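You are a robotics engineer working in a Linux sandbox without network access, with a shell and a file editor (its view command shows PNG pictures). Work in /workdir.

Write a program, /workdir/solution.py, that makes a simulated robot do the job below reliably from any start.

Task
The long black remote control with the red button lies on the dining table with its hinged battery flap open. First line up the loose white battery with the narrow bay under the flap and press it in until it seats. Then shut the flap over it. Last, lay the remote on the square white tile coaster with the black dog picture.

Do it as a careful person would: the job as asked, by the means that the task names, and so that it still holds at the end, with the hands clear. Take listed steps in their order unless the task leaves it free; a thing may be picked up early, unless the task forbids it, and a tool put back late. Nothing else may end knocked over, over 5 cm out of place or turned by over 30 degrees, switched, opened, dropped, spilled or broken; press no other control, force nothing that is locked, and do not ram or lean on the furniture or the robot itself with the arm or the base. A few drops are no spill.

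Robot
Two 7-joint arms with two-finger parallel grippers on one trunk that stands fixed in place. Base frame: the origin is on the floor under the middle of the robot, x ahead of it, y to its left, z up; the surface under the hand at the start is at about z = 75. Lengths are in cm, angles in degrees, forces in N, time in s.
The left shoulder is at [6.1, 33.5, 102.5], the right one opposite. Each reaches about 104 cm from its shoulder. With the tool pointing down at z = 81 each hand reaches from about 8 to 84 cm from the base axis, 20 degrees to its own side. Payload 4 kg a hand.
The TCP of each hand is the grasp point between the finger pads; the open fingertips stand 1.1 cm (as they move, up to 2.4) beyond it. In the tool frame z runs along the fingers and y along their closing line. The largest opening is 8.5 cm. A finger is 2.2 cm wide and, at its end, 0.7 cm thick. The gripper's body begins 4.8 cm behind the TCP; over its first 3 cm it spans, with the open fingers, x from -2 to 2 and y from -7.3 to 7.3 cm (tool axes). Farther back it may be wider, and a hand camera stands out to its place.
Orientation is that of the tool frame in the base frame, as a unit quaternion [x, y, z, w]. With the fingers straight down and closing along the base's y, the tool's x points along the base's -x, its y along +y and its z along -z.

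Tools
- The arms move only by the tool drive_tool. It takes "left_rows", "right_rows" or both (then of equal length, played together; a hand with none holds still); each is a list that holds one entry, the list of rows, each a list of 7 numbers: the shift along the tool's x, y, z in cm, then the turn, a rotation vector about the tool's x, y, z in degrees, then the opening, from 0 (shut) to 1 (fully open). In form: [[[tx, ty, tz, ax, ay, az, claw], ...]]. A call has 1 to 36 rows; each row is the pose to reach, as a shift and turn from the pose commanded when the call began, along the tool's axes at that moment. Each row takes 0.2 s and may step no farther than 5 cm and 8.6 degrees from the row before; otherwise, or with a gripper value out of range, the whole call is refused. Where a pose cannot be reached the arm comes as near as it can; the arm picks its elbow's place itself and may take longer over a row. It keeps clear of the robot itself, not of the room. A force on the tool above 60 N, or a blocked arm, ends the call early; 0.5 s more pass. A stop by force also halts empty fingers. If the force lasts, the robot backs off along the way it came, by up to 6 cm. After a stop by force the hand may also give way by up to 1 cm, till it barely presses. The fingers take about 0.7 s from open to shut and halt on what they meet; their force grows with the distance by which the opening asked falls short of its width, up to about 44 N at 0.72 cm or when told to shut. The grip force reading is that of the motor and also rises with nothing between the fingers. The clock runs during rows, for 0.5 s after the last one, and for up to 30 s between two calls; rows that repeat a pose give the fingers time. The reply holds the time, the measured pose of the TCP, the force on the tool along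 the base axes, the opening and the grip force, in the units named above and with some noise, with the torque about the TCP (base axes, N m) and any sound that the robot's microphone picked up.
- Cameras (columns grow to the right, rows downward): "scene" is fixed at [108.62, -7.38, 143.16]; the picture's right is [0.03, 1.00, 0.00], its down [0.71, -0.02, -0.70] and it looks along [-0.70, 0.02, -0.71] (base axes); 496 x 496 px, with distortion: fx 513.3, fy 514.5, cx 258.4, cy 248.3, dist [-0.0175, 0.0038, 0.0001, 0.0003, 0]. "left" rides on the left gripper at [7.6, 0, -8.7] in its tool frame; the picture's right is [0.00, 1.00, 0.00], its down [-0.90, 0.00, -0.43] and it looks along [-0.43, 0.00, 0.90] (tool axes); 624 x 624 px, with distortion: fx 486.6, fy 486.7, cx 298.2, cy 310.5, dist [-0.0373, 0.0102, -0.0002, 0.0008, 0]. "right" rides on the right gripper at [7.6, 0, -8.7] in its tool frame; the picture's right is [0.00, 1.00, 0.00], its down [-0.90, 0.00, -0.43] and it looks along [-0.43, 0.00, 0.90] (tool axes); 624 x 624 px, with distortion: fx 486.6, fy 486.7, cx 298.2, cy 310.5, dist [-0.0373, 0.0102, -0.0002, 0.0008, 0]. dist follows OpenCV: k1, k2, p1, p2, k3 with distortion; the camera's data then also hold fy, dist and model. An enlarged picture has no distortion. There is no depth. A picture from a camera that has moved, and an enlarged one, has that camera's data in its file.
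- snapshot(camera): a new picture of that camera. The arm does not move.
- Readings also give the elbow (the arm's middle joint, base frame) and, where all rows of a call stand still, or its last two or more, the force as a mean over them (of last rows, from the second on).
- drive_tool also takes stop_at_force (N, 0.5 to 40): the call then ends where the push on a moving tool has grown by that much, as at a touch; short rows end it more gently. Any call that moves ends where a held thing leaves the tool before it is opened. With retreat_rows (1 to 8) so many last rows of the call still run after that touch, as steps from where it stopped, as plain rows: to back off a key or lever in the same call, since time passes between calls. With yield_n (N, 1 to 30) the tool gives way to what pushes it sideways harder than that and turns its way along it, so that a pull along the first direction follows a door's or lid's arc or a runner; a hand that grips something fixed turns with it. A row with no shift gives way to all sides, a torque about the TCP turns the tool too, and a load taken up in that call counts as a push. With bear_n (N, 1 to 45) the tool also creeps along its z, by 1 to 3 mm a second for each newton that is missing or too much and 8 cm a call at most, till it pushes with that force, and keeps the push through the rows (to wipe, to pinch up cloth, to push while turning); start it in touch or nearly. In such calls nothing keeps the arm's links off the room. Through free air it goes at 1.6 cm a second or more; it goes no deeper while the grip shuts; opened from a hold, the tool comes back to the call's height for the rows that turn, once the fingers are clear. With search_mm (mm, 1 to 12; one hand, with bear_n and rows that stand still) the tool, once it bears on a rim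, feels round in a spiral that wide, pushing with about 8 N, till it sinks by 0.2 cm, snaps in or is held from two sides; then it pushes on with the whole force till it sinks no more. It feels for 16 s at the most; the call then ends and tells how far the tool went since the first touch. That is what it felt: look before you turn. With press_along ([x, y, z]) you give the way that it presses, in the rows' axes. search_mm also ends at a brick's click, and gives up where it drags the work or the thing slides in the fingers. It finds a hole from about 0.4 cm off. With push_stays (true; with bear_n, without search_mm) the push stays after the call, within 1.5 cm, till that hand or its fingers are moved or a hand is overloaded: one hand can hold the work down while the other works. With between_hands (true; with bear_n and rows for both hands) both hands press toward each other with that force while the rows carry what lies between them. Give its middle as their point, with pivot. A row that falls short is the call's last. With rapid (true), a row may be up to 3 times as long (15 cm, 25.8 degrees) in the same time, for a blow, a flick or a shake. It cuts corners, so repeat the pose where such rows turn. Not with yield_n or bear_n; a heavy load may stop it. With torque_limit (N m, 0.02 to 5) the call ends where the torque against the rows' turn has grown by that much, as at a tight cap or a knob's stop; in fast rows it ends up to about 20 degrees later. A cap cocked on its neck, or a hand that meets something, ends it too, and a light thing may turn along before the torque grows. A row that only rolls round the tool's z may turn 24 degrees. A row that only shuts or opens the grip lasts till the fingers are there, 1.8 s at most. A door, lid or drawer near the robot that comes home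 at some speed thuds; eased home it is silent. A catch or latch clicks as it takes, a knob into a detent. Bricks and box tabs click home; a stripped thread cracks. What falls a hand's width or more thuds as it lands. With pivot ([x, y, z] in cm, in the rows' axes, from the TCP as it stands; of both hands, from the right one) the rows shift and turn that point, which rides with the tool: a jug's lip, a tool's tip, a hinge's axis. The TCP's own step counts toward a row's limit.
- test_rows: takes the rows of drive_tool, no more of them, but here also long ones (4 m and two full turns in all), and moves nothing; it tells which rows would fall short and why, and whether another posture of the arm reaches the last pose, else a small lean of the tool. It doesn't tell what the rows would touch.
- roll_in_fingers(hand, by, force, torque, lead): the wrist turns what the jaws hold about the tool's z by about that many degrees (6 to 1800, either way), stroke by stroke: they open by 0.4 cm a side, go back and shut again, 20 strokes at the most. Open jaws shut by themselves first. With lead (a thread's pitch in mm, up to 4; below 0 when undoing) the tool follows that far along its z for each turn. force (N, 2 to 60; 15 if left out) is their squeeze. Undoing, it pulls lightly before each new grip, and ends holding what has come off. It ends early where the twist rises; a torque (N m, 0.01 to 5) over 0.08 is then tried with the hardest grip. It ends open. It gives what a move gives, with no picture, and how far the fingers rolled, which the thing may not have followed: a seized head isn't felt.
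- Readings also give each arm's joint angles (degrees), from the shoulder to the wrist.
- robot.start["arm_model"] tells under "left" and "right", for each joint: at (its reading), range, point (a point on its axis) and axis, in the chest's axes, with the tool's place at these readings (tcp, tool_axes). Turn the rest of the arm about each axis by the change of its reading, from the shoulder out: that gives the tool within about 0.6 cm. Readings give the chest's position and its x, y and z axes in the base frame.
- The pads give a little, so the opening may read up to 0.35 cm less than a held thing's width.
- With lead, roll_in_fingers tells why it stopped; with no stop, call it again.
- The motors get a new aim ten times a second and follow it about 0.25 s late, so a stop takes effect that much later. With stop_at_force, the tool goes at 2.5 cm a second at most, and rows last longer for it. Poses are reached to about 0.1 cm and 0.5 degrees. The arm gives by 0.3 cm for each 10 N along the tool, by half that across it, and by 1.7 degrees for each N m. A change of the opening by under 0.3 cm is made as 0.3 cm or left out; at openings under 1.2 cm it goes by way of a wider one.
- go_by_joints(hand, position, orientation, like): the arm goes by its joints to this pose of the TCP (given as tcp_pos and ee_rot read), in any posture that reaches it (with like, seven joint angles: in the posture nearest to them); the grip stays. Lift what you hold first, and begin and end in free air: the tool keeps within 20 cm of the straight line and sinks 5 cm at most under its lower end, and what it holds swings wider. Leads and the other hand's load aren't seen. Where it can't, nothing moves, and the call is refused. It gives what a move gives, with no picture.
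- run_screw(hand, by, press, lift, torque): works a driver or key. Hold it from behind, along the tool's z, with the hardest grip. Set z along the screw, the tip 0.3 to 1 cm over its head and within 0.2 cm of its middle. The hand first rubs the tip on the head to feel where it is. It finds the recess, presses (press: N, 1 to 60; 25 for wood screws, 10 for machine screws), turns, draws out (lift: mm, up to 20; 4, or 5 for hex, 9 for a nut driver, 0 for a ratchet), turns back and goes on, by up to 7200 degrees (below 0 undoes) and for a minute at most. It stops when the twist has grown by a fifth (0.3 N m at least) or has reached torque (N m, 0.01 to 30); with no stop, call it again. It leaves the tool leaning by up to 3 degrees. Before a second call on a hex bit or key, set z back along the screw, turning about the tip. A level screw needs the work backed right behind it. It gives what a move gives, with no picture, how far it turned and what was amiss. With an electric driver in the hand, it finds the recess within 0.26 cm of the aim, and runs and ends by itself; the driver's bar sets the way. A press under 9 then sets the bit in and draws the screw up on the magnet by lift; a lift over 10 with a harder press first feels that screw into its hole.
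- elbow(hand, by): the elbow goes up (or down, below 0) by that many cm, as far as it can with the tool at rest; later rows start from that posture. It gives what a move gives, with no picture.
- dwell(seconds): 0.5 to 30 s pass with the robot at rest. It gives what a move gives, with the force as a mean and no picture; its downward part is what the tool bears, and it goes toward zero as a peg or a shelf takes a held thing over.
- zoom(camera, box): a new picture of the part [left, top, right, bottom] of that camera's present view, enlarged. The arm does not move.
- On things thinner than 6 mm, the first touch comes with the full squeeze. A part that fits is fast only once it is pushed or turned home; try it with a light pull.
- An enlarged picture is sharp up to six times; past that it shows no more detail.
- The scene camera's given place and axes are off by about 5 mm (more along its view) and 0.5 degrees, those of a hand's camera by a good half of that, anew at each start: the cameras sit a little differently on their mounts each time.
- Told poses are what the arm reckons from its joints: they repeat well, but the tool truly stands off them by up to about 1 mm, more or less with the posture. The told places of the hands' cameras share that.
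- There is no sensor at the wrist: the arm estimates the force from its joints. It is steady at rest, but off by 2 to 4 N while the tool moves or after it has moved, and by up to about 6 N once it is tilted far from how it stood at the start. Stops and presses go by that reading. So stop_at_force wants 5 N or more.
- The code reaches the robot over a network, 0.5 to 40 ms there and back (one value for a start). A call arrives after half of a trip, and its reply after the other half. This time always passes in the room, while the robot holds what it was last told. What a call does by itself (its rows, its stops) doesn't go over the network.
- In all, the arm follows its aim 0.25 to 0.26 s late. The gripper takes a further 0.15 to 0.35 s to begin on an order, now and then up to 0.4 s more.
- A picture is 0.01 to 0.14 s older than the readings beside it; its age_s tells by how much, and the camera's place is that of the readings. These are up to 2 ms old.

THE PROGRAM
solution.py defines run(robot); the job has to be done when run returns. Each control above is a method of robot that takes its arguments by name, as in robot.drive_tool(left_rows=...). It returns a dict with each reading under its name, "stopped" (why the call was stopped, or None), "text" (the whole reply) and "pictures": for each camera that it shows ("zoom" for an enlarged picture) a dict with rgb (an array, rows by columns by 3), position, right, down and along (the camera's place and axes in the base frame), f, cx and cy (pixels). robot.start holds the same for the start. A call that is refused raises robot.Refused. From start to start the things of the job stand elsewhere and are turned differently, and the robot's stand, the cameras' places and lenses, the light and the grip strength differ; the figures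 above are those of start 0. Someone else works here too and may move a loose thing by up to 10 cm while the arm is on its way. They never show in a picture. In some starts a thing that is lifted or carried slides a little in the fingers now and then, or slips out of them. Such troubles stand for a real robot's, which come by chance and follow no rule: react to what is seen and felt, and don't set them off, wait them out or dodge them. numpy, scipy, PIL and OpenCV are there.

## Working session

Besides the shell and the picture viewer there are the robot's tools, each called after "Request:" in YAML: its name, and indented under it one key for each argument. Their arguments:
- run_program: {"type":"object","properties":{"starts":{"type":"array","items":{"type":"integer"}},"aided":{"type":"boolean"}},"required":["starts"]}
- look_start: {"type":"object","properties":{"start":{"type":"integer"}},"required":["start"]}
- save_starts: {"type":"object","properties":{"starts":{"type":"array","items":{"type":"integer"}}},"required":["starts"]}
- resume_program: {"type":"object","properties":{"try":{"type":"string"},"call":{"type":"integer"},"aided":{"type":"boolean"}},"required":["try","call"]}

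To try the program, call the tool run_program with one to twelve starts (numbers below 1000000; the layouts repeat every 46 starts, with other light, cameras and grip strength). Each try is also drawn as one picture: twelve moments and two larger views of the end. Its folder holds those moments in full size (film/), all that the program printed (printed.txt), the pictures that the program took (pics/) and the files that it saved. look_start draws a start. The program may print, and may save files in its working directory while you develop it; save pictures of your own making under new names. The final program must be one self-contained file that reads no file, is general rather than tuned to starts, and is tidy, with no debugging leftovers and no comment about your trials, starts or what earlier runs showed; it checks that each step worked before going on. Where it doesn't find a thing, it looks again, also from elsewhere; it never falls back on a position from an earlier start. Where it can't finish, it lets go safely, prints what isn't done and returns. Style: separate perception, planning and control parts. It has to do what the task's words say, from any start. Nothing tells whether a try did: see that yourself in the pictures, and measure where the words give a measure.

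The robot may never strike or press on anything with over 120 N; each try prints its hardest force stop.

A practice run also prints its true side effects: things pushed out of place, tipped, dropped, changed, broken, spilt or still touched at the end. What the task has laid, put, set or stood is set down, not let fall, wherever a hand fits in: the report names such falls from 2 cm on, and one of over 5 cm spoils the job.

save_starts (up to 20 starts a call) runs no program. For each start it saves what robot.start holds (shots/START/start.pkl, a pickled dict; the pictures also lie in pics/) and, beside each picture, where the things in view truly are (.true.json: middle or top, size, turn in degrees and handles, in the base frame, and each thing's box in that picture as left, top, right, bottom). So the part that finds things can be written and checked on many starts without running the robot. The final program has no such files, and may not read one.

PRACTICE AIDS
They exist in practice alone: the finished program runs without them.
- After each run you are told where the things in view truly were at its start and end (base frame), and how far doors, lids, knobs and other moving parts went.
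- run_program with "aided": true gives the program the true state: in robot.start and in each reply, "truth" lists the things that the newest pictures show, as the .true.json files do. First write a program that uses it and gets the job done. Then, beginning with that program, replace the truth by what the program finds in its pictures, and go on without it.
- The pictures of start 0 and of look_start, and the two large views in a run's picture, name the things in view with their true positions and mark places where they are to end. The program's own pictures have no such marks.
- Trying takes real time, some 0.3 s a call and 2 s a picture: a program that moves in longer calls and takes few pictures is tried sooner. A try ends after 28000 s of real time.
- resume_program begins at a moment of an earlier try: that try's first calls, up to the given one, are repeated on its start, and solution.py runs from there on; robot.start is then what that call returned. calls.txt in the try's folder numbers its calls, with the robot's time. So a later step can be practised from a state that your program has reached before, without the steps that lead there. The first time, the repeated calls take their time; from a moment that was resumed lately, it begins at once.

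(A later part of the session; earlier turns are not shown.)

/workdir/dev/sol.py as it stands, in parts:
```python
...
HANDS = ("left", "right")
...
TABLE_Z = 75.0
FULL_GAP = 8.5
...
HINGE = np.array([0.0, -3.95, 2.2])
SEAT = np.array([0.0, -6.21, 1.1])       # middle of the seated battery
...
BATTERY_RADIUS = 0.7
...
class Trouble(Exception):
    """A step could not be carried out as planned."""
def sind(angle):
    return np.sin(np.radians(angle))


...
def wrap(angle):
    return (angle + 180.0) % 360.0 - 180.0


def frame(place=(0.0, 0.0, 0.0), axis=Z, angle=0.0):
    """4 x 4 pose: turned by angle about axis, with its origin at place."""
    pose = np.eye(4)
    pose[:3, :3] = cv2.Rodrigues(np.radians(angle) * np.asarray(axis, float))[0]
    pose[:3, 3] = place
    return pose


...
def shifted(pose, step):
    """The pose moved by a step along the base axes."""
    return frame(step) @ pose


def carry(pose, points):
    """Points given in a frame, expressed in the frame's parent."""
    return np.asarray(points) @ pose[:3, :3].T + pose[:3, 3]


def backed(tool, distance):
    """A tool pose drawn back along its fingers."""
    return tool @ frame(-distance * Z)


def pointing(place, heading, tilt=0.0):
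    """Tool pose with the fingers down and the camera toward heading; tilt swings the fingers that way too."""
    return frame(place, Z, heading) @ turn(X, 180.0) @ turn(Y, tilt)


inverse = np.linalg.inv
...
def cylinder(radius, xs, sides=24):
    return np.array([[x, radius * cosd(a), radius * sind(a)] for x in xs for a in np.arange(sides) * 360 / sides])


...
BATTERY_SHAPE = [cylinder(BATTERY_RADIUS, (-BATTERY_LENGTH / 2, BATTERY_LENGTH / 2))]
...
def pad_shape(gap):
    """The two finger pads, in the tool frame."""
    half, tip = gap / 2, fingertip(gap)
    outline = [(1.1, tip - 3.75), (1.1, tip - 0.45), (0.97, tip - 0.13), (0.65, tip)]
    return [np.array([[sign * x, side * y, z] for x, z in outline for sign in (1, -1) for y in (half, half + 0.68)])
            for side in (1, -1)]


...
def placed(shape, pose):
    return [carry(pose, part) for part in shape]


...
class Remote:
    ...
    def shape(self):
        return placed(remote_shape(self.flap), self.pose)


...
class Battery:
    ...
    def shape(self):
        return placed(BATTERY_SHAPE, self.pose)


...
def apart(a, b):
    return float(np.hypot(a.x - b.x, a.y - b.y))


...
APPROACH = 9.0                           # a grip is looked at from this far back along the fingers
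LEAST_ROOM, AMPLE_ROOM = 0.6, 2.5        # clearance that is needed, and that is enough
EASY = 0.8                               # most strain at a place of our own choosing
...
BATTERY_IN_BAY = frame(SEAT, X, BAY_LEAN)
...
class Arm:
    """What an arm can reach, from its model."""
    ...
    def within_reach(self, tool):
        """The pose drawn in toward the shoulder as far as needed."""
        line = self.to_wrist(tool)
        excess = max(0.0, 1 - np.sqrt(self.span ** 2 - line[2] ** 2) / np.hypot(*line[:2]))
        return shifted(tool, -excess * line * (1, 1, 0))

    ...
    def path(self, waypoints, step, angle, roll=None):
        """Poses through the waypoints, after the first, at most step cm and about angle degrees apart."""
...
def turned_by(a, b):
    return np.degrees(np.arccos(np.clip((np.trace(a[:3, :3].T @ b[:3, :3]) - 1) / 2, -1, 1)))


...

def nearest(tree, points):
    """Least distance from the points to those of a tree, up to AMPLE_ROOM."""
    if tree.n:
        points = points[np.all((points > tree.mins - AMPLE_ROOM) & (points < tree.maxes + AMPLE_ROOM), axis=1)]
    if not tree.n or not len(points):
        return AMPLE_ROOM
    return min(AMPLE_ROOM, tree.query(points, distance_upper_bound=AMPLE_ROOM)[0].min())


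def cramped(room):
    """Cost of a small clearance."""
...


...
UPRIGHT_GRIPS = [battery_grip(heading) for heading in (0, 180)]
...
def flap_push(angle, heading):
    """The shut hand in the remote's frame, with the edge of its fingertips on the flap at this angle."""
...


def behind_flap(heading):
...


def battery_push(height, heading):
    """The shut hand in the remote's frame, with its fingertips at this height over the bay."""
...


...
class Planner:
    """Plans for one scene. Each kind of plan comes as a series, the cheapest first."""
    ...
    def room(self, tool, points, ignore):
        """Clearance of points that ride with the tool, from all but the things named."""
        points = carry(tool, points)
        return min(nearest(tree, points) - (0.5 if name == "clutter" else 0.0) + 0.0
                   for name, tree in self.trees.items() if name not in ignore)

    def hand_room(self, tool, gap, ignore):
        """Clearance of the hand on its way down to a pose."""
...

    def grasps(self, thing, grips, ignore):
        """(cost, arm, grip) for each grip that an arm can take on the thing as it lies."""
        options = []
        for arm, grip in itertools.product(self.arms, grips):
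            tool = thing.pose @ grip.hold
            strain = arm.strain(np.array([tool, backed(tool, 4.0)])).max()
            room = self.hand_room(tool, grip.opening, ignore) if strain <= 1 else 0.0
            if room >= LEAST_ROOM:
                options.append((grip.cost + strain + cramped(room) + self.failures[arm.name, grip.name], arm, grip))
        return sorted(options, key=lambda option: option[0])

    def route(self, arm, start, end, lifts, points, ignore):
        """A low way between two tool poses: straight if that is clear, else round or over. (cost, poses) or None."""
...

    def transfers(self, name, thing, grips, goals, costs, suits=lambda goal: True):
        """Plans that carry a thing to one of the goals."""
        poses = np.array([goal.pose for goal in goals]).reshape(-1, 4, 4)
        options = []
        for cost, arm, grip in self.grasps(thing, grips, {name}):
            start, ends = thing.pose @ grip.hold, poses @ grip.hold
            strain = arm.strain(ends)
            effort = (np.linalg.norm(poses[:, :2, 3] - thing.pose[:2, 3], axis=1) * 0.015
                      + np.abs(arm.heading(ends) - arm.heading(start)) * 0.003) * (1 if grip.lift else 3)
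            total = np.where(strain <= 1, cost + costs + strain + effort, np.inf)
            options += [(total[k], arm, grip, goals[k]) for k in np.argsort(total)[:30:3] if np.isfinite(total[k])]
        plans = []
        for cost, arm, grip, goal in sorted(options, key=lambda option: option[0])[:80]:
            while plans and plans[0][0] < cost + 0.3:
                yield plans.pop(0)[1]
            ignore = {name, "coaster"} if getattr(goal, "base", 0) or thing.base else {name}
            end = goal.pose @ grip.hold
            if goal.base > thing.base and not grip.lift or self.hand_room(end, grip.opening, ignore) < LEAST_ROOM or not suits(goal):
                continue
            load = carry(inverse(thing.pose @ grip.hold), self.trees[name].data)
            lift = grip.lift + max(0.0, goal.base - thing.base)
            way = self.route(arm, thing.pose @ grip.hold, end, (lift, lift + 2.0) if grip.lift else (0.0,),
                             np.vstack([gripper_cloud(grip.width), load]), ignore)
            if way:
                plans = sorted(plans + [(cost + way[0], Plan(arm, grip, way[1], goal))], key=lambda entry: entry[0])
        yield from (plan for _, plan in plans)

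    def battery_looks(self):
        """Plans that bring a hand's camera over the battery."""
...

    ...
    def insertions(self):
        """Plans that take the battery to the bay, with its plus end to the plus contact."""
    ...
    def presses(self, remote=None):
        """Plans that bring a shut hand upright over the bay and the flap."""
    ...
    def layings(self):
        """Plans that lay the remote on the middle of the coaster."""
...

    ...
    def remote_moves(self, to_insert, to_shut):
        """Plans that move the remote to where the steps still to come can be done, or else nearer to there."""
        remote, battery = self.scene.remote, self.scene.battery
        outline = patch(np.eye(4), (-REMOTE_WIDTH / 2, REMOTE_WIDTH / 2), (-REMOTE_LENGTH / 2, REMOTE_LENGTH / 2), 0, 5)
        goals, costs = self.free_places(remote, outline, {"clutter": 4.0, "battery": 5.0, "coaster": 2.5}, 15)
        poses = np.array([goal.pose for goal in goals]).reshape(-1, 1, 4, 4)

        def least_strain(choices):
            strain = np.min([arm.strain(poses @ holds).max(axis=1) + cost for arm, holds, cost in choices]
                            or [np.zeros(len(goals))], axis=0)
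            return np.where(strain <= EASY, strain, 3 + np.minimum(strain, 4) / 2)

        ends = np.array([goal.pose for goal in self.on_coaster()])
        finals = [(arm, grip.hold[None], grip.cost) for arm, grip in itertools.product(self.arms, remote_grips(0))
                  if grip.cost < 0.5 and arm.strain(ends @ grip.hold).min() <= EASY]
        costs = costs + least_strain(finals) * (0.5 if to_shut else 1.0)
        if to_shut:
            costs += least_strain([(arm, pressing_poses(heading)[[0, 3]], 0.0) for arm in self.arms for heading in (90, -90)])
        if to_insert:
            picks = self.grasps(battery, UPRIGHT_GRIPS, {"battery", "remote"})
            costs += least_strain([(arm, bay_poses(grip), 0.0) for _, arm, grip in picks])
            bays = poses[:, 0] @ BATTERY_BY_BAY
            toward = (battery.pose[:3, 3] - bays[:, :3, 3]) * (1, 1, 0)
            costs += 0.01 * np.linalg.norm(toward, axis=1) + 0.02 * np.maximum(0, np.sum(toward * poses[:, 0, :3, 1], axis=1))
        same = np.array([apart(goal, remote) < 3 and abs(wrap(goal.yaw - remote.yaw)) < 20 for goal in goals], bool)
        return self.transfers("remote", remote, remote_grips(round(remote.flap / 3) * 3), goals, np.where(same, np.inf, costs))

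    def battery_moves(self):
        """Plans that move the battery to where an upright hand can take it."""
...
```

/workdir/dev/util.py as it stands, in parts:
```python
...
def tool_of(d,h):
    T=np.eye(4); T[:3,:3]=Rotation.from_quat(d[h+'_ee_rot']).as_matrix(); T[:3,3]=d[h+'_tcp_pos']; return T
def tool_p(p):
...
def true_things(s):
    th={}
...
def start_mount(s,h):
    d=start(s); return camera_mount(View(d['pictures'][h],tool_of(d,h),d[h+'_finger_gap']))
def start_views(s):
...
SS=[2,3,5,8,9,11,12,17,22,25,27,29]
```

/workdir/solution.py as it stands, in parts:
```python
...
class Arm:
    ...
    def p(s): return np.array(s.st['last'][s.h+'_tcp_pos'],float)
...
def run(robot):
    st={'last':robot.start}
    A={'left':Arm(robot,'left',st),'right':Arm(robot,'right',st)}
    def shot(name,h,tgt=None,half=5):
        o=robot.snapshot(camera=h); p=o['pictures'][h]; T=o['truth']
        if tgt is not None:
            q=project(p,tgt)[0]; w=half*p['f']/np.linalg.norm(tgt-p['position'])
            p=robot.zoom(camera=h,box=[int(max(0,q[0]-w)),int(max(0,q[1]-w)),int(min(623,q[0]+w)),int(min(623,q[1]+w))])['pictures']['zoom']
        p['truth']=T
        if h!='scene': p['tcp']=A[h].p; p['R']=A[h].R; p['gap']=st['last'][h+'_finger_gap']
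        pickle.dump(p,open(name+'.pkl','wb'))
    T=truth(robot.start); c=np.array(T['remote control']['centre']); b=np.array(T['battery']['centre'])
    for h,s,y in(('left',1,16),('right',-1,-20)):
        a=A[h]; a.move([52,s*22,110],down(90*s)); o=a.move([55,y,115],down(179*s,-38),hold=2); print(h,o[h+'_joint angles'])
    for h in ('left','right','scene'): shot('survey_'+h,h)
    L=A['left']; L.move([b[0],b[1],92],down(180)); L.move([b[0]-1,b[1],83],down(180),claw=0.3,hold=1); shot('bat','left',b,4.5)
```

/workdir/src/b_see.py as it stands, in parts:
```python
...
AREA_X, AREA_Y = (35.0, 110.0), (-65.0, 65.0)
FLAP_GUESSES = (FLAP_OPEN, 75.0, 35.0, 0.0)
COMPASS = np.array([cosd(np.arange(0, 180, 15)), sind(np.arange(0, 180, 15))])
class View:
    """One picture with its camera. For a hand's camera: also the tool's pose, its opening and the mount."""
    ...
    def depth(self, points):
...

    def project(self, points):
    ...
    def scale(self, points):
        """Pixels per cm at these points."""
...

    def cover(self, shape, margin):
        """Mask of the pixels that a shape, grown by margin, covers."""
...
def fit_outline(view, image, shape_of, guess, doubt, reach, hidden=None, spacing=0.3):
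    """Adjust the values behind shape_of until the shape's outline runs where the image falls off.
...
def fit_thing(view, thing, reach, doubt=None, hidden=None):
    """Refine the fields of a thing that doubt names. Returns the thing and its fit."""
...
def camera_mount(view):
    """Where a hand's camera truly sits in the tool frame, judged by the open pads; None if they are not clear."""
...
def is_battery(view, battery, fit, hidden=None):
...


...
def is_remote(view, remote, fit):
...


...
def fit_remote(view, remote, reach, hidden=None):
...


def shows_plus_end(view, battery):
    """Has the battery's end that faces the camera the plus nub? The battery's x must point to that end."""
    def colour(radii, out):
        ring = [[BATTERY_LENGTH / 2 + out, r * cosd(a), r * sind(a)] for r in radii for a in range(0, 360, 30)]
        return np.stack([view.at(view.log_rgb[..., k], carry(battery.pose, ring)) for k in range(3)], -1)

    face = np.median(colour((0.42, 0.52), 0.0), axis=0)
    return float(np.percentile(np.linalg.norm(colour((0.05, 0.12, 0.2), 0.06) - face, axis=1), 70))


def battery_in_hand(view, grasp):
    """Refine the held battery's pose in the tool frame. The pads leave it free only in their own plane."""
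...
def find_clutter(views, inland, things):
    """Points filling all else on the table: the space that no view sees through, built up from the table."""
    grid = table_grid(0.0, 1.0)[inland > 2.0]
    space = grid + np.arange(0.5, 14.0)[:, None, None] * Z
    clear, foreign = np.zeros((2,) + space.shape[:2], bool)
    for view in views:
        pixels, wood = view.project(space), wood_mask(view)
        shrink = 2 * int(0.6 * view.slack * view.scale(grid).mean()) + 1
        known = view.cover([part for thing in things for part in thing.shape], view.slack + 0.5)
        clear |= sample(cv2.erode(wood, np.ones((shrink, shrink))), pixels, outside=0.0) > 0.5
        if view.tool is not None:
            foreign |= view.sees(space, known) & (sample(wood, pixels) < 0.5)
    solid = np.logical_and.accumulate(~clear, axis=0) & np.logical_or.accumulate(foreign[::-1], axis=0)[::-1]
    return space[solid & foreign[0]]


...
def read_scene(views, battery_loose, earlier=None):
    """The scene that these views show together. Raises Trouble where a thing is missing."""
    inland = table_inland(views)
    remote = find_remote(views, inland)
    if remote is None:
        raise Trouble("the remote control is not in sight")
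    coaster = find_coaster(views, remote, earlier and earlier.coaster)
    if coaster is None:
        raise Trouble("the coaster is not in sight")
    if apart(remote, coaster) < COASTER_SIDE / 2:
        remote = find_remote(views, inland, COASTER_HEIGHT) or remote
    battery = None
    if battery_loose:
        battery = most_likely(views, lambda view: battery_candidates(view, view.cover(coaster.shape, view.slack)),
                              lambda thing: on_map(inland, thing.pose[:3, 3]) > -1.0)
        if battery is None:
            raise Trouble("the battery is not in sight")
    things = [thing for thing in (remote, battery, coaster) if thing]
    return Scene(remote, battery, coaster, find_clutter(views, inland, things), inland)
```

```bash
cd /workdir; python3 - <<'E'
s=open('src/c_plan.py').read()
s=s.replace('''def nearest(tree, points):
    """Least distance from the points to those of a tree, up to AMPLE_ROOM."""
    if tree.n:
        points = points[np.all((points > tree.mins - AMPLE_ROOM) & (points < tree.maxes + AMPLE_ROOM), axis=1)]
    if not tree.n or not len(points):
        return AMPLE_ROOM
    return min(AMPLE_ROOM, tree.query(points, distance_upper_bound=AMPLE_ROOM)[0].min())
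''','''def nearest(tree, points, radius=0.0):
    """Least clearance, up to AMPLE_ROOM, between the points and balls of this radius round those of a tree."""
    far = AMPLE_ROOM + radius
    if tree.n:
        points = points[np.all((points > tree.mins - far) & (points < tree.maxes + far), axis=1)]
    if not tree.n or not len(points):
        return AMPLE_ROOM
    return min(far, tree.query(points, distance_upper_bound=far)[0].min()) - radius
''')
s=s.replace('''        return min(nearest(tree, points) - (0.5 if name == "clutter" else 0.0) + 0.0
''','''        return min(nearest(tree, points, 0.5 if name == "clutter" else 0.0)
''')
s=s.replace("options.append((grip.cost + strain + cramped(room)","options.append((grip.cost + strain ** 2 + cramped(room)")
s=s.replace("cost + costs + strain + effort","cost + costs + strain ** 2 + effort")
s=s.replace("return np.where(strain <= EASY, strain, 3 + np.minimum(strain, 4) / 2)","return np.where(strain <= EASY, strain ** 2, 3 + np.minimum(strain, 4) / 2)")
s=s.replace("costs += 0.01 * np.linalg.norm(toward, axis=1) + 0.02 *","costs += 0.025 * np.linalg.norm(toward, axis=1) + 0.03 *")
s=s.replace("grips, goals, costs, suits=lambda goal: True):","grips, goals, costs):")
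s=s.replace('''            ignore = {name, "coaster"} if getattr(goal, "base", 0) or thing.base else {name}
            end = goal.pose @ grip.hold
            if goal.base > thing.base and not grip.lift or self.hand_room(end, grip.opening, ignore) < LEAST_ROOM or not suits(goal):
                continue
''','''            ignore = {name, "coaster"} if goal.base or thing.base else {name}
            end = goal.pose @ grip.hold
            if self.hand_room(end, grip.opening, ignore) < LEAST_ROOM:
                continue
''')
open('src/c_plan.py','w').write(s)
s=open('src/b_see.py').read()
s=s.replace("np.arange(0.5, 14.0)","np.arange(0.5, CLUTTER_TOP)")
s=s.replace("FLAP_GUESSES =","CLUTTER_TOP = 16.0                       # how high over the table other things are looked for\nFLAP_GUESSES =")
s=s.replace('''def shows_plus_end(view, battery):''','''def refind_remote(view, remote, hidden=None):
    """The remote's exact pose in a close view, if it still lies about where it did."""
    found, fit = fit_remote(view, remote, 1.0, hidden)
    if not is_remote(view, found, fit) or apart(found, remote) > 1.8 or abs(wrap(found.yaw - remote.yaw)) > 10:
        raise Trouble("the remote control is not where it was")
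    return found


def refind_battery(view, battery):
    """The battery's exact pose in a close view, if it still lies about where it did."""
    found, fit = fit_thing(view, battery, 1.2, {"x": 2.0, "y": 2.0, "yaw": 20.0})
    if not is_battery(view, found, fit) or apart(found, battery) > 1.8:
        raise Trouble("the battery is not where it was")
    return found


def battery_in_bay(view, remote):
    """Does a close view show the battery lying lengthwise in the bay?"""
    x, y, z = carry(remote.pose, SEAT)
    seated = Battery(x, y, remote.yaw, z - TABLE_Z - BATTERY_RADIUS)
    found, fit = fit_thing(view, seated, 0.8, {"x": 1.0, "y": 1.0, "yaw": 10.0, "base": 0.4})
    u, v, _ = carry(inverse(seated.pose), found.pose[:3, 3])
    return fit.match > 0.45 and fit.seen > 0.4 and abs(u) < 0.7 and abs(v) < 1.0 and abs(wrap(found.yaw - remote.yaw)) < 15


def with_polarity(view, battery):
    """The battery turned so that its x points to the plus end, judged by the end that faces the camera."""
    if carry(inverse(battery.pose), view.origin)[0] < 0:
        battery = replace(battery, yaw=wrap(battery.yaw + 180))
    return battery if shows_plus_end(view, battery) > 0.2 else replace(battery, yaw=wrap(battery.yaw + 180))


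def shows_plus_end(view, battery):''')
open('src/b_see.py','w').write(s)
E
cat > src/d_act.py <<'E'
# ======================================================================================
# Control
# ======================================================================================

TRAVEL_Z = TABLE_Z + CLUTTER_TOP + 5.0
TRAVEL, CARRY, CREEP = (4.0, 6.5), (1.2, 4.0), (0.15, 1.0)      # cm and degrees per row
MOST_ROUNDS = 16


class Hand:
    """One arm with its gripper and camera."""

    def __init__(self, robot, name):
        self.robot, self.name, self.arm = robot, name, Arm(robot.start, name)
        self.reading = robot.start
        self.opening = self.gap
        self.sounds = ""
        self.mount = camera_mount(View(robot.start["pictures"][name], self.pose, self.gap))

    @property
    def pose(self):
        pose = frame(self.reading[self.name + "_tcp_pos"])
        pose[:3, :3] = Rotation.from_quat(self.reading[self.name + "_ee_rot"]).as_matrix()
        return pose

    @property
    def gap(self):
        return self.reading[self.name + "_finger_gap"]

    @property
    def roll(self):
        """The present roll, counted the way round that the last joint is wound."""
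        joint = self.arm.roll_sign * self.reading[self.name + "_joint angles"][6]
        return joint + wrap(self.arm.roll(self.pose) - joint)

    @property
    def tip_height(self):
        """Height of the lowest point of the fingertips over the table."""
        return carry(self.pose, np.vstack(pad_shape(self.gap)))[:, 2].min() - TABLE_Z

    @property
    def holding(self):
        return self.opening == 0 and self.gap > 0.6

    def rows(self, poses):
        rows, before, here = [], np.zeros(3), inverse(self.pose)
        for pose in poses:
            step = here @ pose
            short = Rotation.from_matrix(step[:3, :3]).as_rotvec(degrees=True)
            long = short * (1 - 360 / max(np.linalg.norm(short), 1e-9)) if short.any() else short
            before = min(short, long, key=lambda option: np.linalg.norm(option - before))
            rows.append([float(value) for value in (*step[:3, 3], *before, self.opening / FULL_GAP)])
        return {self.name + "_rows": [rows]}

    def drive(self, poses, **options):
        """One call through these poses. False if it was stopped."""
        self.reading = self.robot.drive_tool(**self.rows(poses), **options)
        self.sounds += str(self.reading.get("heard") or "")
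        return not self.reading["stopped"]

    def follow(self, waypoints, pace, **options):
        """Go through the waypoints and settle. False if the move was stopped."""
        poses = self.arm.path([self.pose, *waypoints], *pace, roll=self.roll)
        poses = [self.arm.within_reach(pose) if pace == TRAVEL else pose for pose in poses]
        return all(self.drive(part + part[-1:] * 2, **options)
                   for part in (poses[k:k + 22] for k in range(0, len(poses), 22)))

    def move(self, *waypoints, pace=CARRY, **options):
        if not self.follow(waypoints, pace, **options):
            raise Trouble(f"the {self.name} hand was stopped on its way")
        if np.linalg.norm(self.pose[:3, 3] - waypoints[-1][:3, 3]) > 1.5 or turned_by(self.pose, waypoints[-1]) > 6:
            raise Trouble(f"the {self.name} hand did not get to its place")

    def way_to(self, goal):
        """Waypoints to a pose over the top of everything, unless it is close by."""
        if np.linalg.norm(self.pose[:3, 3] - goal[:3, 3]) < 3 and turned_by(self.pose, goal) < 15:
            return [goal]
        return [self.arm.within_reach(shifted(pose, max(0.0, TRAVEL_Z - pose[2, 3]) * Z)) for pose in (self.pose, goal)] + [goal]

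    def travel(self, goal, opening=FULL_GAP):
        way = self.way_to(self.arm.within_reach(goal))
        if self.pose[2, 3] < TRAVEL_Z - 1 and len(way) > 1:
            self.move(way.pop(0), pace=TRAVEL)
        self.opening = opening
        self.move(*way, pace=TRAVEL)

    def can_follow(self, waypoints):
        """Ask the arm whether it gets through the waypoints without falling short."""
        way = [self.pose, *self.way_to(self.arm.within_reach(backed(waypoints[0], APPROACH))), *waypoints]
        poses = next(poses for poses in (self.arm.path(way, 60.0, angle, self.roll) for angle in (20, 35, 60, 90)) if len(poses) <= 36)
        try:
            return not any("fall short" in key for key in self.robot.test_rows(**self.rows(poses)))
        except self.robot.Refused:
            return True

    def set_opening(self, opening):
        self.opening = opening
        self.drive([self.pose] * 2)

    def touch_down(self, depth, force):
        """Creep straight down by at most depth. True if something stopped the hand."""
        return not self.follow([shifted(self.pose, -depth * Z)], CREEP, stop_at_force=force)

    def press_down(self, forces, sound):
        """Press straight down, harder each time, until the sound is heard. True if it was."""
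        for force in forces:
            if sound not in self.sounds:
                self.drive([self.pose] * 8, bear_n=force, press_along=[float(v) for v in -self.pose[2, :3]])
        return sound in self.sounds

    def release(self, opening):
        """Open the fingers and draw them back gently."""
        self.set_opening(opening)
        self.follow([backed(self.pose, 3.0)], (0.5, 2.0))
        self.follow([self.arm.within_reach(backed(self.pose, APPROACH - 3.0))], CARRY)

    def look(self, around=None, radius=None):
        """A view from this hand's camera; enlarged to this radius round a place, if one is given."""
        self.reading = self.robot.snapshot(camera=self.name)
        picture = self.reading["pictures"][self.name]
        if self.mount is None and self.gap > FULL_GAP - 0.1:
            self.mount = camera_mount(View(picture, self.pose, self.gap))
        view = View(picture, self.pose, self.gap, self.mount)
        if around is None:
            return view
        half = min(radius * view.scale(around), min(view.rgb.shape[:2]) / 2 - 1)
        centre = np.clip(view.project(around), half, np.array(view.rgb.shape[1::-1]) - 1 - half)
        zoomed = self.robot.zoom(camera=self.name, box=[int(edge) for edge in (*(centre - half), *(centre + half))])
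        return View(zoomed["pictures"]["zoom"], self.pose, self.gap, self.mount)


def lookouts(name):
    """Poses from which a hand looks at the table: ahead, from the side (where it also waits), and spare ones."""
    side = 1 if name == "left" else -1
    return [pointing((55, side * 18, 115), 0, 38), pointing((54, side * 38, 104), side * 130, -22),
            pointing((66, side * 8, 108), side * -20, 20), pointing((58, side * 32, 110), side * 15, 15)]


class Job:
    """Looks, takes the next step that the scene calls for, checks it, and looks again."""

    def __init__(self, robot):
        self.robot = robot
        self.hands = {name: Hand(robot, name) for name in HANDS}
        self.failures = Counter()
        self.scene = self.plan = None
        self.oriented = None             # the battery as last seen with its plus end known
        self.in_bay = self.seated = self.latched = False

    # ---- looking ----

    def scene_view(self):
        return View(self.robot.snapshot(camera="scene")["pictures"]["scene"])

    def look_round(self, stops):
        views = []
        for hand in sorted(self.hands.values(), key=lambda hand: hand.pose[2, 3]):
            for stop in stops:
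                hand.travel(lookouts(hand.name)[stop])
                views.append(hand.look())
        return views + [self.scene_view()]

    def survey(self, thorough):
        views = self.look_round((0, 2, 3, 1) if thorough else (0, 1))
        self.scene = read_scene(views, not self.in_bay, self.scene)

    # ---- shared moves ----

    def choose(self, plans):
        """The first of the plans that its arm can follow, or None."""
        for plan in itertools.islice(plans, 12):
            if self.hands[plan.arm.name].can_follow(plan.route):
                return plan
        return None

    def begin(self, plan, pose, opening):
        """Clear the other hand away and bring the plan's hand to a pose."""
        self.plan = plan
        for hand in self.hands.values():
            if hand.name != plan.arm.name and np.linalg.norm(hand.pose[:3, 3] - lookouts(hand.name)[1][:3, 3]) > 2:
                hand.travel(lookouts(hand.name)[1])
        hand = self.hands[plan.arm.name]
        hand.travel(pose, opening)
        return hand

    def shut_on(self, hand, grip, name):
        hand.set_opening(0.0)
        if abs(hand.gap - grip.width) > 0.45:
            hand.release(grip.opening)
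            raise Trouble(f"the grip on the {name} missed")

    def take_remote(self, plan):
        remote, grip = self.scene.remote, plan.grip
        hand = self.begin(plan, backed(remote.pose @ grip.hold, APPROACH), grip.opening)
        remote = refind_remote(hand.look(), remote)
        hand.move(backed(remote.pose @ grip.hold, 4.0))
        remote = refind_remote(hand.look(), remote)
        hand.move(backed(remote.pose @ grip.hold, 3.0), remote.pose @ grip.hold, pace=(0.4, 2.0), stop_at_force=8)
        self.shut_on(hand, grip, "remote control")
        return hand

    def take_battery(self, plan):
        battery, grip = self.scene.battery, plan.grip
        hand = self.begin(plan, backed(battery.pose @ grip.hold, APPROACH), grip.opening)
        battery = refind_battery(hand.look(), battery)
        hand.move(backed(battery.pose @ grip.hold, 2.5))
        battery = refind_battery(hand.look(), battery)
        hand.move(backed(battery.pose @ grip.hold, 1.8), battery.pose @ grip.hold, pace=(0.3, 2.0), stop_at_force=8)
        if hand.touch_down(1.0, 6) and abs(hand.tip_height) < 0.5:
            battery = replace(battery, base=hand.tip_height)
        hand.move(battery.pose @ grip.hold)
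        self.shut_on(hand, grip, "battery")
        return hand

    def convey(self, hand, waypoints, **options):
        """Carry what the hand holds through the waypoints."""
        arrived = hand.follow(waypoints, CARRY, **options)
        if not hand.holding:
            raise Trouble("the thing slipped out of the fingers")
        if not arrived:
            raise Trouble("the hand was stopped while carrying")

    def set_down(self, hand, opening):
        hand.touch_down(TRAVEL_Z - TABLE_Z, 9)
        hand.release(opening)

    def let_go(self):
        """Put down whatever a hand still holds, and draw low hands back."""
        for hand in self.hands.values():
            if hand.holding:
                self.set_down(hand, min(hand.gap + 1.4, FULL_GAP))
            elif hand.tip_height < 5.0:
                hand.follow([backed(hand.pose, 6.0)], (0.5, 2.0), stop_at_force=15)

    # ---- the steps ----

    def move_remote(self, plan):
        print(f"Moving the remote control with the {plan.arm.name} hand.")
        hand = self.take_remote(plan)
        self.convey(hand, plan.route[1:-1], **({} if plan.grip.lift else {"stop_at_force": 15}))
        if plan.grip.lift:
            hand.touch_down(plan.route[-2][2, 3] - plan.route[-1][2, 3] + 1.5, 9)
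        hand.release(plan.grip.opening)

    def move_battery(self, plan):
        print(f"Moving the battery with the {plan.arm.name} hand.")
        hand = self.take_battery(plan)
        self.convey(hand, plan.route[1:-1])
        self.set_down(hand, plan.grip.opening)

    def orient_battery(self, planner):
        """Find out which end of the battery is plus, unless it lies as it did when that was seen."""
        battery, known = self.scene.battery, self.oriented
        if known and apart(known, battery) < 1.0 and abs(sind(known.yaw - battery.yaw)) < 0.2:
            self.scene = replace(self.scene, battery=known)
            return
        plan = self.choose(planner.battery_looks())
        if plan is None:
            raise Trouble("no hand gets over the battery")
        hand = self.begin(plan, plan.route[0], plan.grip.opening)
        battery = refind_battery(hand.look(), battery)
        view = hand.look(battery.pose[:3, 3], 4.0)
        self.oriented = with_polarity(view, refind_battery(view, battery))
        self.scene = replace(self.scene, battery=self.oriented)

    def line_up(self, hand, remote, grasp, offset):
        """Look at the held battery and the bay, and bring the battery to this offset from its seat."""
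        view = hand.look()
        grasp, fit = battery_in_hand(view, grasp)
        if fit.match < 0.45 or abs(grasp[0, 3]) > 1.3 or abs(grasp[2, 0]) > sind(12):
            raise Trouble("the battery sits badly in the fingers")
        remote = refind_remote(view, remote, view.cover(placed(BATTERY_SHAPE, view.tool @ grasp), 0.2))
        self.convey(hand, [remote.pose @ shifted(BATTERY_IN_BAY, offset) @ inverse(grasp)], stop_at_force=8)
        return remote, grasp

    def enter_bay(self, hand, grasp):
        """Lower the held battery until it stands between the contacts."""
        remote, grasp = self.line_up(hand, self.scene.remote, grasp, (0.0, -0.3, 2.0))
        for aside in (0.0, 0.0, 0.25, -0.25):
            remote, grasp = self.line_up(hand, remote, grasp, (aside, 0.0, 1.5))
            hand.touch_down(1.6, 6)
            if hand.holding and carry(inverse(remote.pose) @ hand.pose, grasp[:3, 3])[2] < SEAT[2] + 0.9:
                return
            self.convey(hand, [shifted(hand.pose, 0.8 * Z)])
        raise Trouble("the battery does not enter the bay")

    def insert_battery(self, plan):
        print(f"Putting the battery into the bay with the {plan.arm.name} hand.")
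        hand = self.take_battery(plan)
        self.convey(hand, plan.route[1:-1])
        hand.sounds = ""
        try:
            self.enter_bay(hand, inverse(plan.grip.hold))
        except Trouble:
            if hand.holding:
                self.convey(hand, plan.route[-2:0:-1], stop_at_force=12)
            raise
        self.seated, self.in_bay = hand.press_down((18,), "snap"), True
        hand.release(2.0)

    def close_bay(self, plan):
        """Check the battery, press it home if it has not snapped in, then shut the flap."""
        remote, heading = self.scene.remote, plan.goal
        hand = self.begin(plan, remote.pose @ battery_push(10.0, heading), 0.0)
        view = hand.look()
        remote = refind_remote(view, remote)
        if remote.flap > 90 and not battery_in_bay(view, remote):
            self.in_bay = self.seated = False
            raise Trouble("the battery is not in the bay")
        if not self.seated:
            print("Pressing the battery home.")
            hand.sounds = ""
            hand.move(remote.pose @ battery_push(3.2, heading), stop_at_force=8)
            hand.touch_down(1.8, 6)
            self.seated = hand.press_down((20, 32, 45), "snap") or hand.tip_height < SEAT[2] + BATTERY_RADIUS + 0.2
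            hand.move(remote.pose @ battery_push(10.0, heading))
            if not self.seated:
                raise Trouble("the battery does not seat")
            remote = refind_remote(hand.look(), remote)
        print(f"Shutting the flap with the {plan.arm.name} hand.")
        hand.sounds = ""
        start = remote.pose @ (behind_flap(heading) if remote.flap > 70 else flap_push(remote.flap + 25, heading))
        hand.move(shifted(start, (hand.pose[2, 3] - start[2, 3]) * Z))
        arc = [remote.pose @ flap_push(angle, heading) for angle in range(120, 5, -8) if angle < remote.flap + 20]
        hand.move(start, *arc, pace=(0.5, 2.0), stop_at_force=15)
        hand.touch_down(1.2, 6)
        self.latched = hand.press_down((20, 32, 45), "click") or hand.tip_height < HINGE[2] + 0.15
        hand.move(shifted(hand.pose, 6 * Z))
        if not self.latched:
            raise Trouble("the flap does not latch")

    def lay_remote(self, plan):
        print(f"Laying the remote control on the coaster with the {plan.arm.name} hand.")
        hand = self.take_remote(plan)
        self.convey(hand, plan.route[1:-1])
        hand.touch_down(plan.route[-2][2, 3] - plan.route[-1][2, 3] + 2.0, 9)
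        hand.release(plan.grip.opening)

    # ---- the order of the steps ----

    def planner(self):
        return Planner([hand.arm for hand in self.hands.values()], self.scene, self.failures)

    def choices(self):
        """(step, plans) in the order in which they are to be tried."""
        if not self.in_bay:
            self.orient_battery(self.planner())
        planner = self.planner()
        if not self.in_bay:
            if planner.presses():
                yield self.insert_battery, planner.insertions()
            if planner.grasps(self.scene.battery, UPRIGHT_GRIPS, {"battery", "remote"}):
                yield self.move_remote, planner.remote_moves(to_insert=True, to_shut=True)
            yield self.move_battery, planner.battery_moves()
        elif not self.latched:
            yield self.close_bay, planner.presses()
        else:
            yield self.lay_remote, planner.layings()
        yield self.move_remote, planner.remote_moves(to_insert=False, to_shut=not self.latched)

    def take_next_step(self):
        for step, plans in self.choices():
            plan = self.choose(plans)
            if plan:
                return step(plan)
        raise Trouble("no way to go on is in sight")

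    def left_to_do(self):
        done = {"seat the battery": self.seated, "shut the flap": self.latched,
                "lay the remote control on the coaster": self.latched and self.scene.on_coaster}
        return [step for step in done if not done[step]]

    def run(self):
        thorough = False
        for _ in range(MOST_ROUNDS):
            self.plan = None
            try:
                self.survey(thorough)
                self.latched &= self.scene.remote.flap < 25
                if not self.left_to_do():
                    print("Done: the battery is seated, the flap is shut and the remote control lies on the coaster.")
                    return
                self.take_next_step()
                thorough = False
            except (Trouble, self.robot.Refused) as trouble:
                print(f"Trouble: {trouble}.")
                self.let_go()
                if self.plan:
                    self.failures[self.plan.arm.name, self.plan.grip.name] += 0.25
                elif thorough:
                    break
                thorough = self.plan is None
        print("Not done:", "; ".join(self.left_to_do()))


def run(robot):
    Job(robot).run()
E
cat > dev/hook.py <<'E'


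# ---------------- development hooks (not part of the final program) ----------------
import pickle as _pk, time as _tm
_N = [0]; _T = {}
def _truth(o):
    t = o.get("truth")
    if t:
        for x in (t["things"] if isinstance(t, dict) else t): _T[x["name"]] = x
def _brief():
    return {k[-6:]: (t["centre"], t.get("yaw"), t.get("tilt")) if "now" not in t else t["now"] for k, t in _T.items() if k in ("battery", "remote control", "remote control battery flap", "tile coaster")}
_log = open("log.txt", "w")
def _say(*a): print(*a, file=_log, flush=True)
_vinit = View.__init__
def _v(self, picture, tool=None, gap=None, mount=None):
    _vinit(self, picture, tool, gap, mount); _N[0] += 1; self.n = _N[0]
    _pk.dump((picture, tool, gap, mount), open(f"v{self.n:03d}.pkl", "wb"))
View.__init__ = _v
_look = Hand.look
def _l(self, *a):
    v = _look(self, *a); _T.clear(); _truth(self.reading); _say("  look", v.n, self.name, _brief()); return v
Hand.look = _l
_drive = Hand.drive
def _d(self, poses, **o):
    r = _drive(self, poses, **o); q = self.reading; h = self.name
    _say(f"  t={q['t']} {h[0]} n={len(poses)} { {k: v for k, v in o.items() if k != 'press_along'} } p={q[h+'_tcp_pos']} err={(self.pose[:3,3]-poses[-1][:3,3]).round(2)} {turned_by(self.pose, poses[-1]):.1f} F={q[h+'_ft_force']} gap={self.gap} g={q[h+'_gripper_force']} tip={self.tip_height:.2f} j={[round(x) for x in q[h+'_joint angles']]}",
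         [k[:90] + (": " + str(q[k])[:150]) for k in q if not k.startswith(("left_", "right_", "chest")) and "allow" not in k and k not in ("t", "text", "stopped", "truth", "pictures")] or "")
    return r
Hand.drive = _d
def _wrap(name, fmt):
    f = globals()[name]
    def g(*a, **k):
        r = f(*a, **k); _say("   ", name, fmt(a, r)); return r
    globals()[name] = g
def _th(t): return t and type(t).__name__[0] + str([round(float(v), 2) for v in t.__dict__.values()])
_wrap("read_scene", lambda a, r: f"{_th(r.remote)} {_th(r.battery)} {_th(r.coaster)} views {[v.n for v in a[0]]}")
_wrap("shows_plus_end", lambda a, r: round(r, 3))
_wrap("battery_in_hand", lambda a, r: f"{r[0][:3,3].round(2)} pitch {np.degrees(np.arcsin(r[0][2,0])):.1f} m{r[1].match:.2f} s{r[1].seen:.2f}")
_ft = fit_thing
def _close(name):
    f = globals()[name]
    def g(*a, **k):
        def spy(*b, **kk):
            t, fit = _ft(*b, **kk); _say("   ", name, a[0].n, _th(t), f"m{fit.match:.2f} s{fit.seen:.2f}"); return t, fit
        globals()["fit_thing"] = spy
        try: return f(*a, **k)
        finally: globals()["fit_thing"] = _ft
    globals()[name] = g
for _n in ("refind_remote", "refind_battery", "battery_in_bay"): _close(_n)
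_cf = Hand.can_follow
def _c(self, w):
    r = _cf(self, w)
    if not r: _say("   refused plan", self.name)
    return r
Hand.can_follow = _c
_begin = Job.begin
def _b(self, plan, *a):
    _say("PLAN", plan.arm.name, plan.grip.name, _th(plan.goal) if hasattr(plan.goal, "x") else plan.goal, [p[:3, 3].round(1).tolist() for p in plan.route]); return _begin(self, plan, *a)
Job.begin = _b
_pr = print
def print(*a, **k):
    _pr(*a, **k)
    if "file" not in k: _pr("##", *a, file=_log, flush=True)
E
cat > build.sh <<'E'
#!/bin/bash
cd /workdir
cat src/a_head.py src/b_see.py src/c_plan.py src/d_act.py > dev/sol.py
if [ "$1" = final ]; then cp dev/sol.py solution.py; else cat dev/sol.py dev/hook.py > solution.py; fi
python3 -c "import ast;ast.parse(open('solution.py').read())"
E
chmod +x build.sh; ./build.sh
cat > dev/t_pol.py <<'E'
from util import *
for s in SS:
    R,B,C=true_things(s); p=pickle.load(open(f'runs/012_start{s}/bat.pkl','rb'))
    v=View(p,tool_p(p),p['gap'],start_mount(s,'left'))
    b,f=fit_thing(v,B,1.2)
    if carry(inverse(b.pose),v.origin)[0]<0: b=replace(b,yaw=wrap(b.yaw+180))
    def shp(x): return placed([cylinder(x[4],(-x[3]/2,x[3]/2))],replace(b,x=x[0],y=x[1],yaw=x[2]).pose)
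    g=fit_outline(v,v.whiteness,shp,[b.x,b.y,b.yaw,4.9,.7],[1,1,10,.5,.2],0.4,spacing=.1)
    print(s,round(b.x-B.x,2),round(b.y-B.y,2),round(b.yaw,1),round(f.match,2),round(shows_plus_end(v,b),3),g.values[3:].round(2),round(g.match,2))
E
python3 dev/t_pol.py
```

```text
2 -0.04 -0.03 -0.3 0.97 0.13 [4.86 0.73] 0.98
3 -0.07 -0.07 0.1 0.97 0.102 [4.83 0.72] 0.98
5 -0.05 -0.03 0.2 0.97 0.12 [4.83 0.72] 0.98
8 -0.05 -0.13 -0.0 0.97 0.104 [4.85 0.73] 0.98
9 -0.04 -0.05 0.1 0.97 0.133 [4.84 0.72] 0.98
11 -0.09 -0.03 -0.0 0.97 0.133 [4.85 0.72] 0.98
12 -0.3 0.03 180.0 0.97 1.385 [4.8  0.72] 0.98
17 -0.03 0.06 0.1 0.97 0.085 [4.82 0.72] 0.98
22 -0.06 0.01 0.0 0.97 0.118 [4.85 0.73] 0.98
25 -0.02 0.05 -0.1 0.97 0.12 [4.8  0.72] 0.98
27 -0.14 0.03 -0.1 0.97 0.115 [4.83 0.72] 0.98
29 -0.04 -0.02 -0.2 0.97 0.119 [4.84 0.72] 0.98
```

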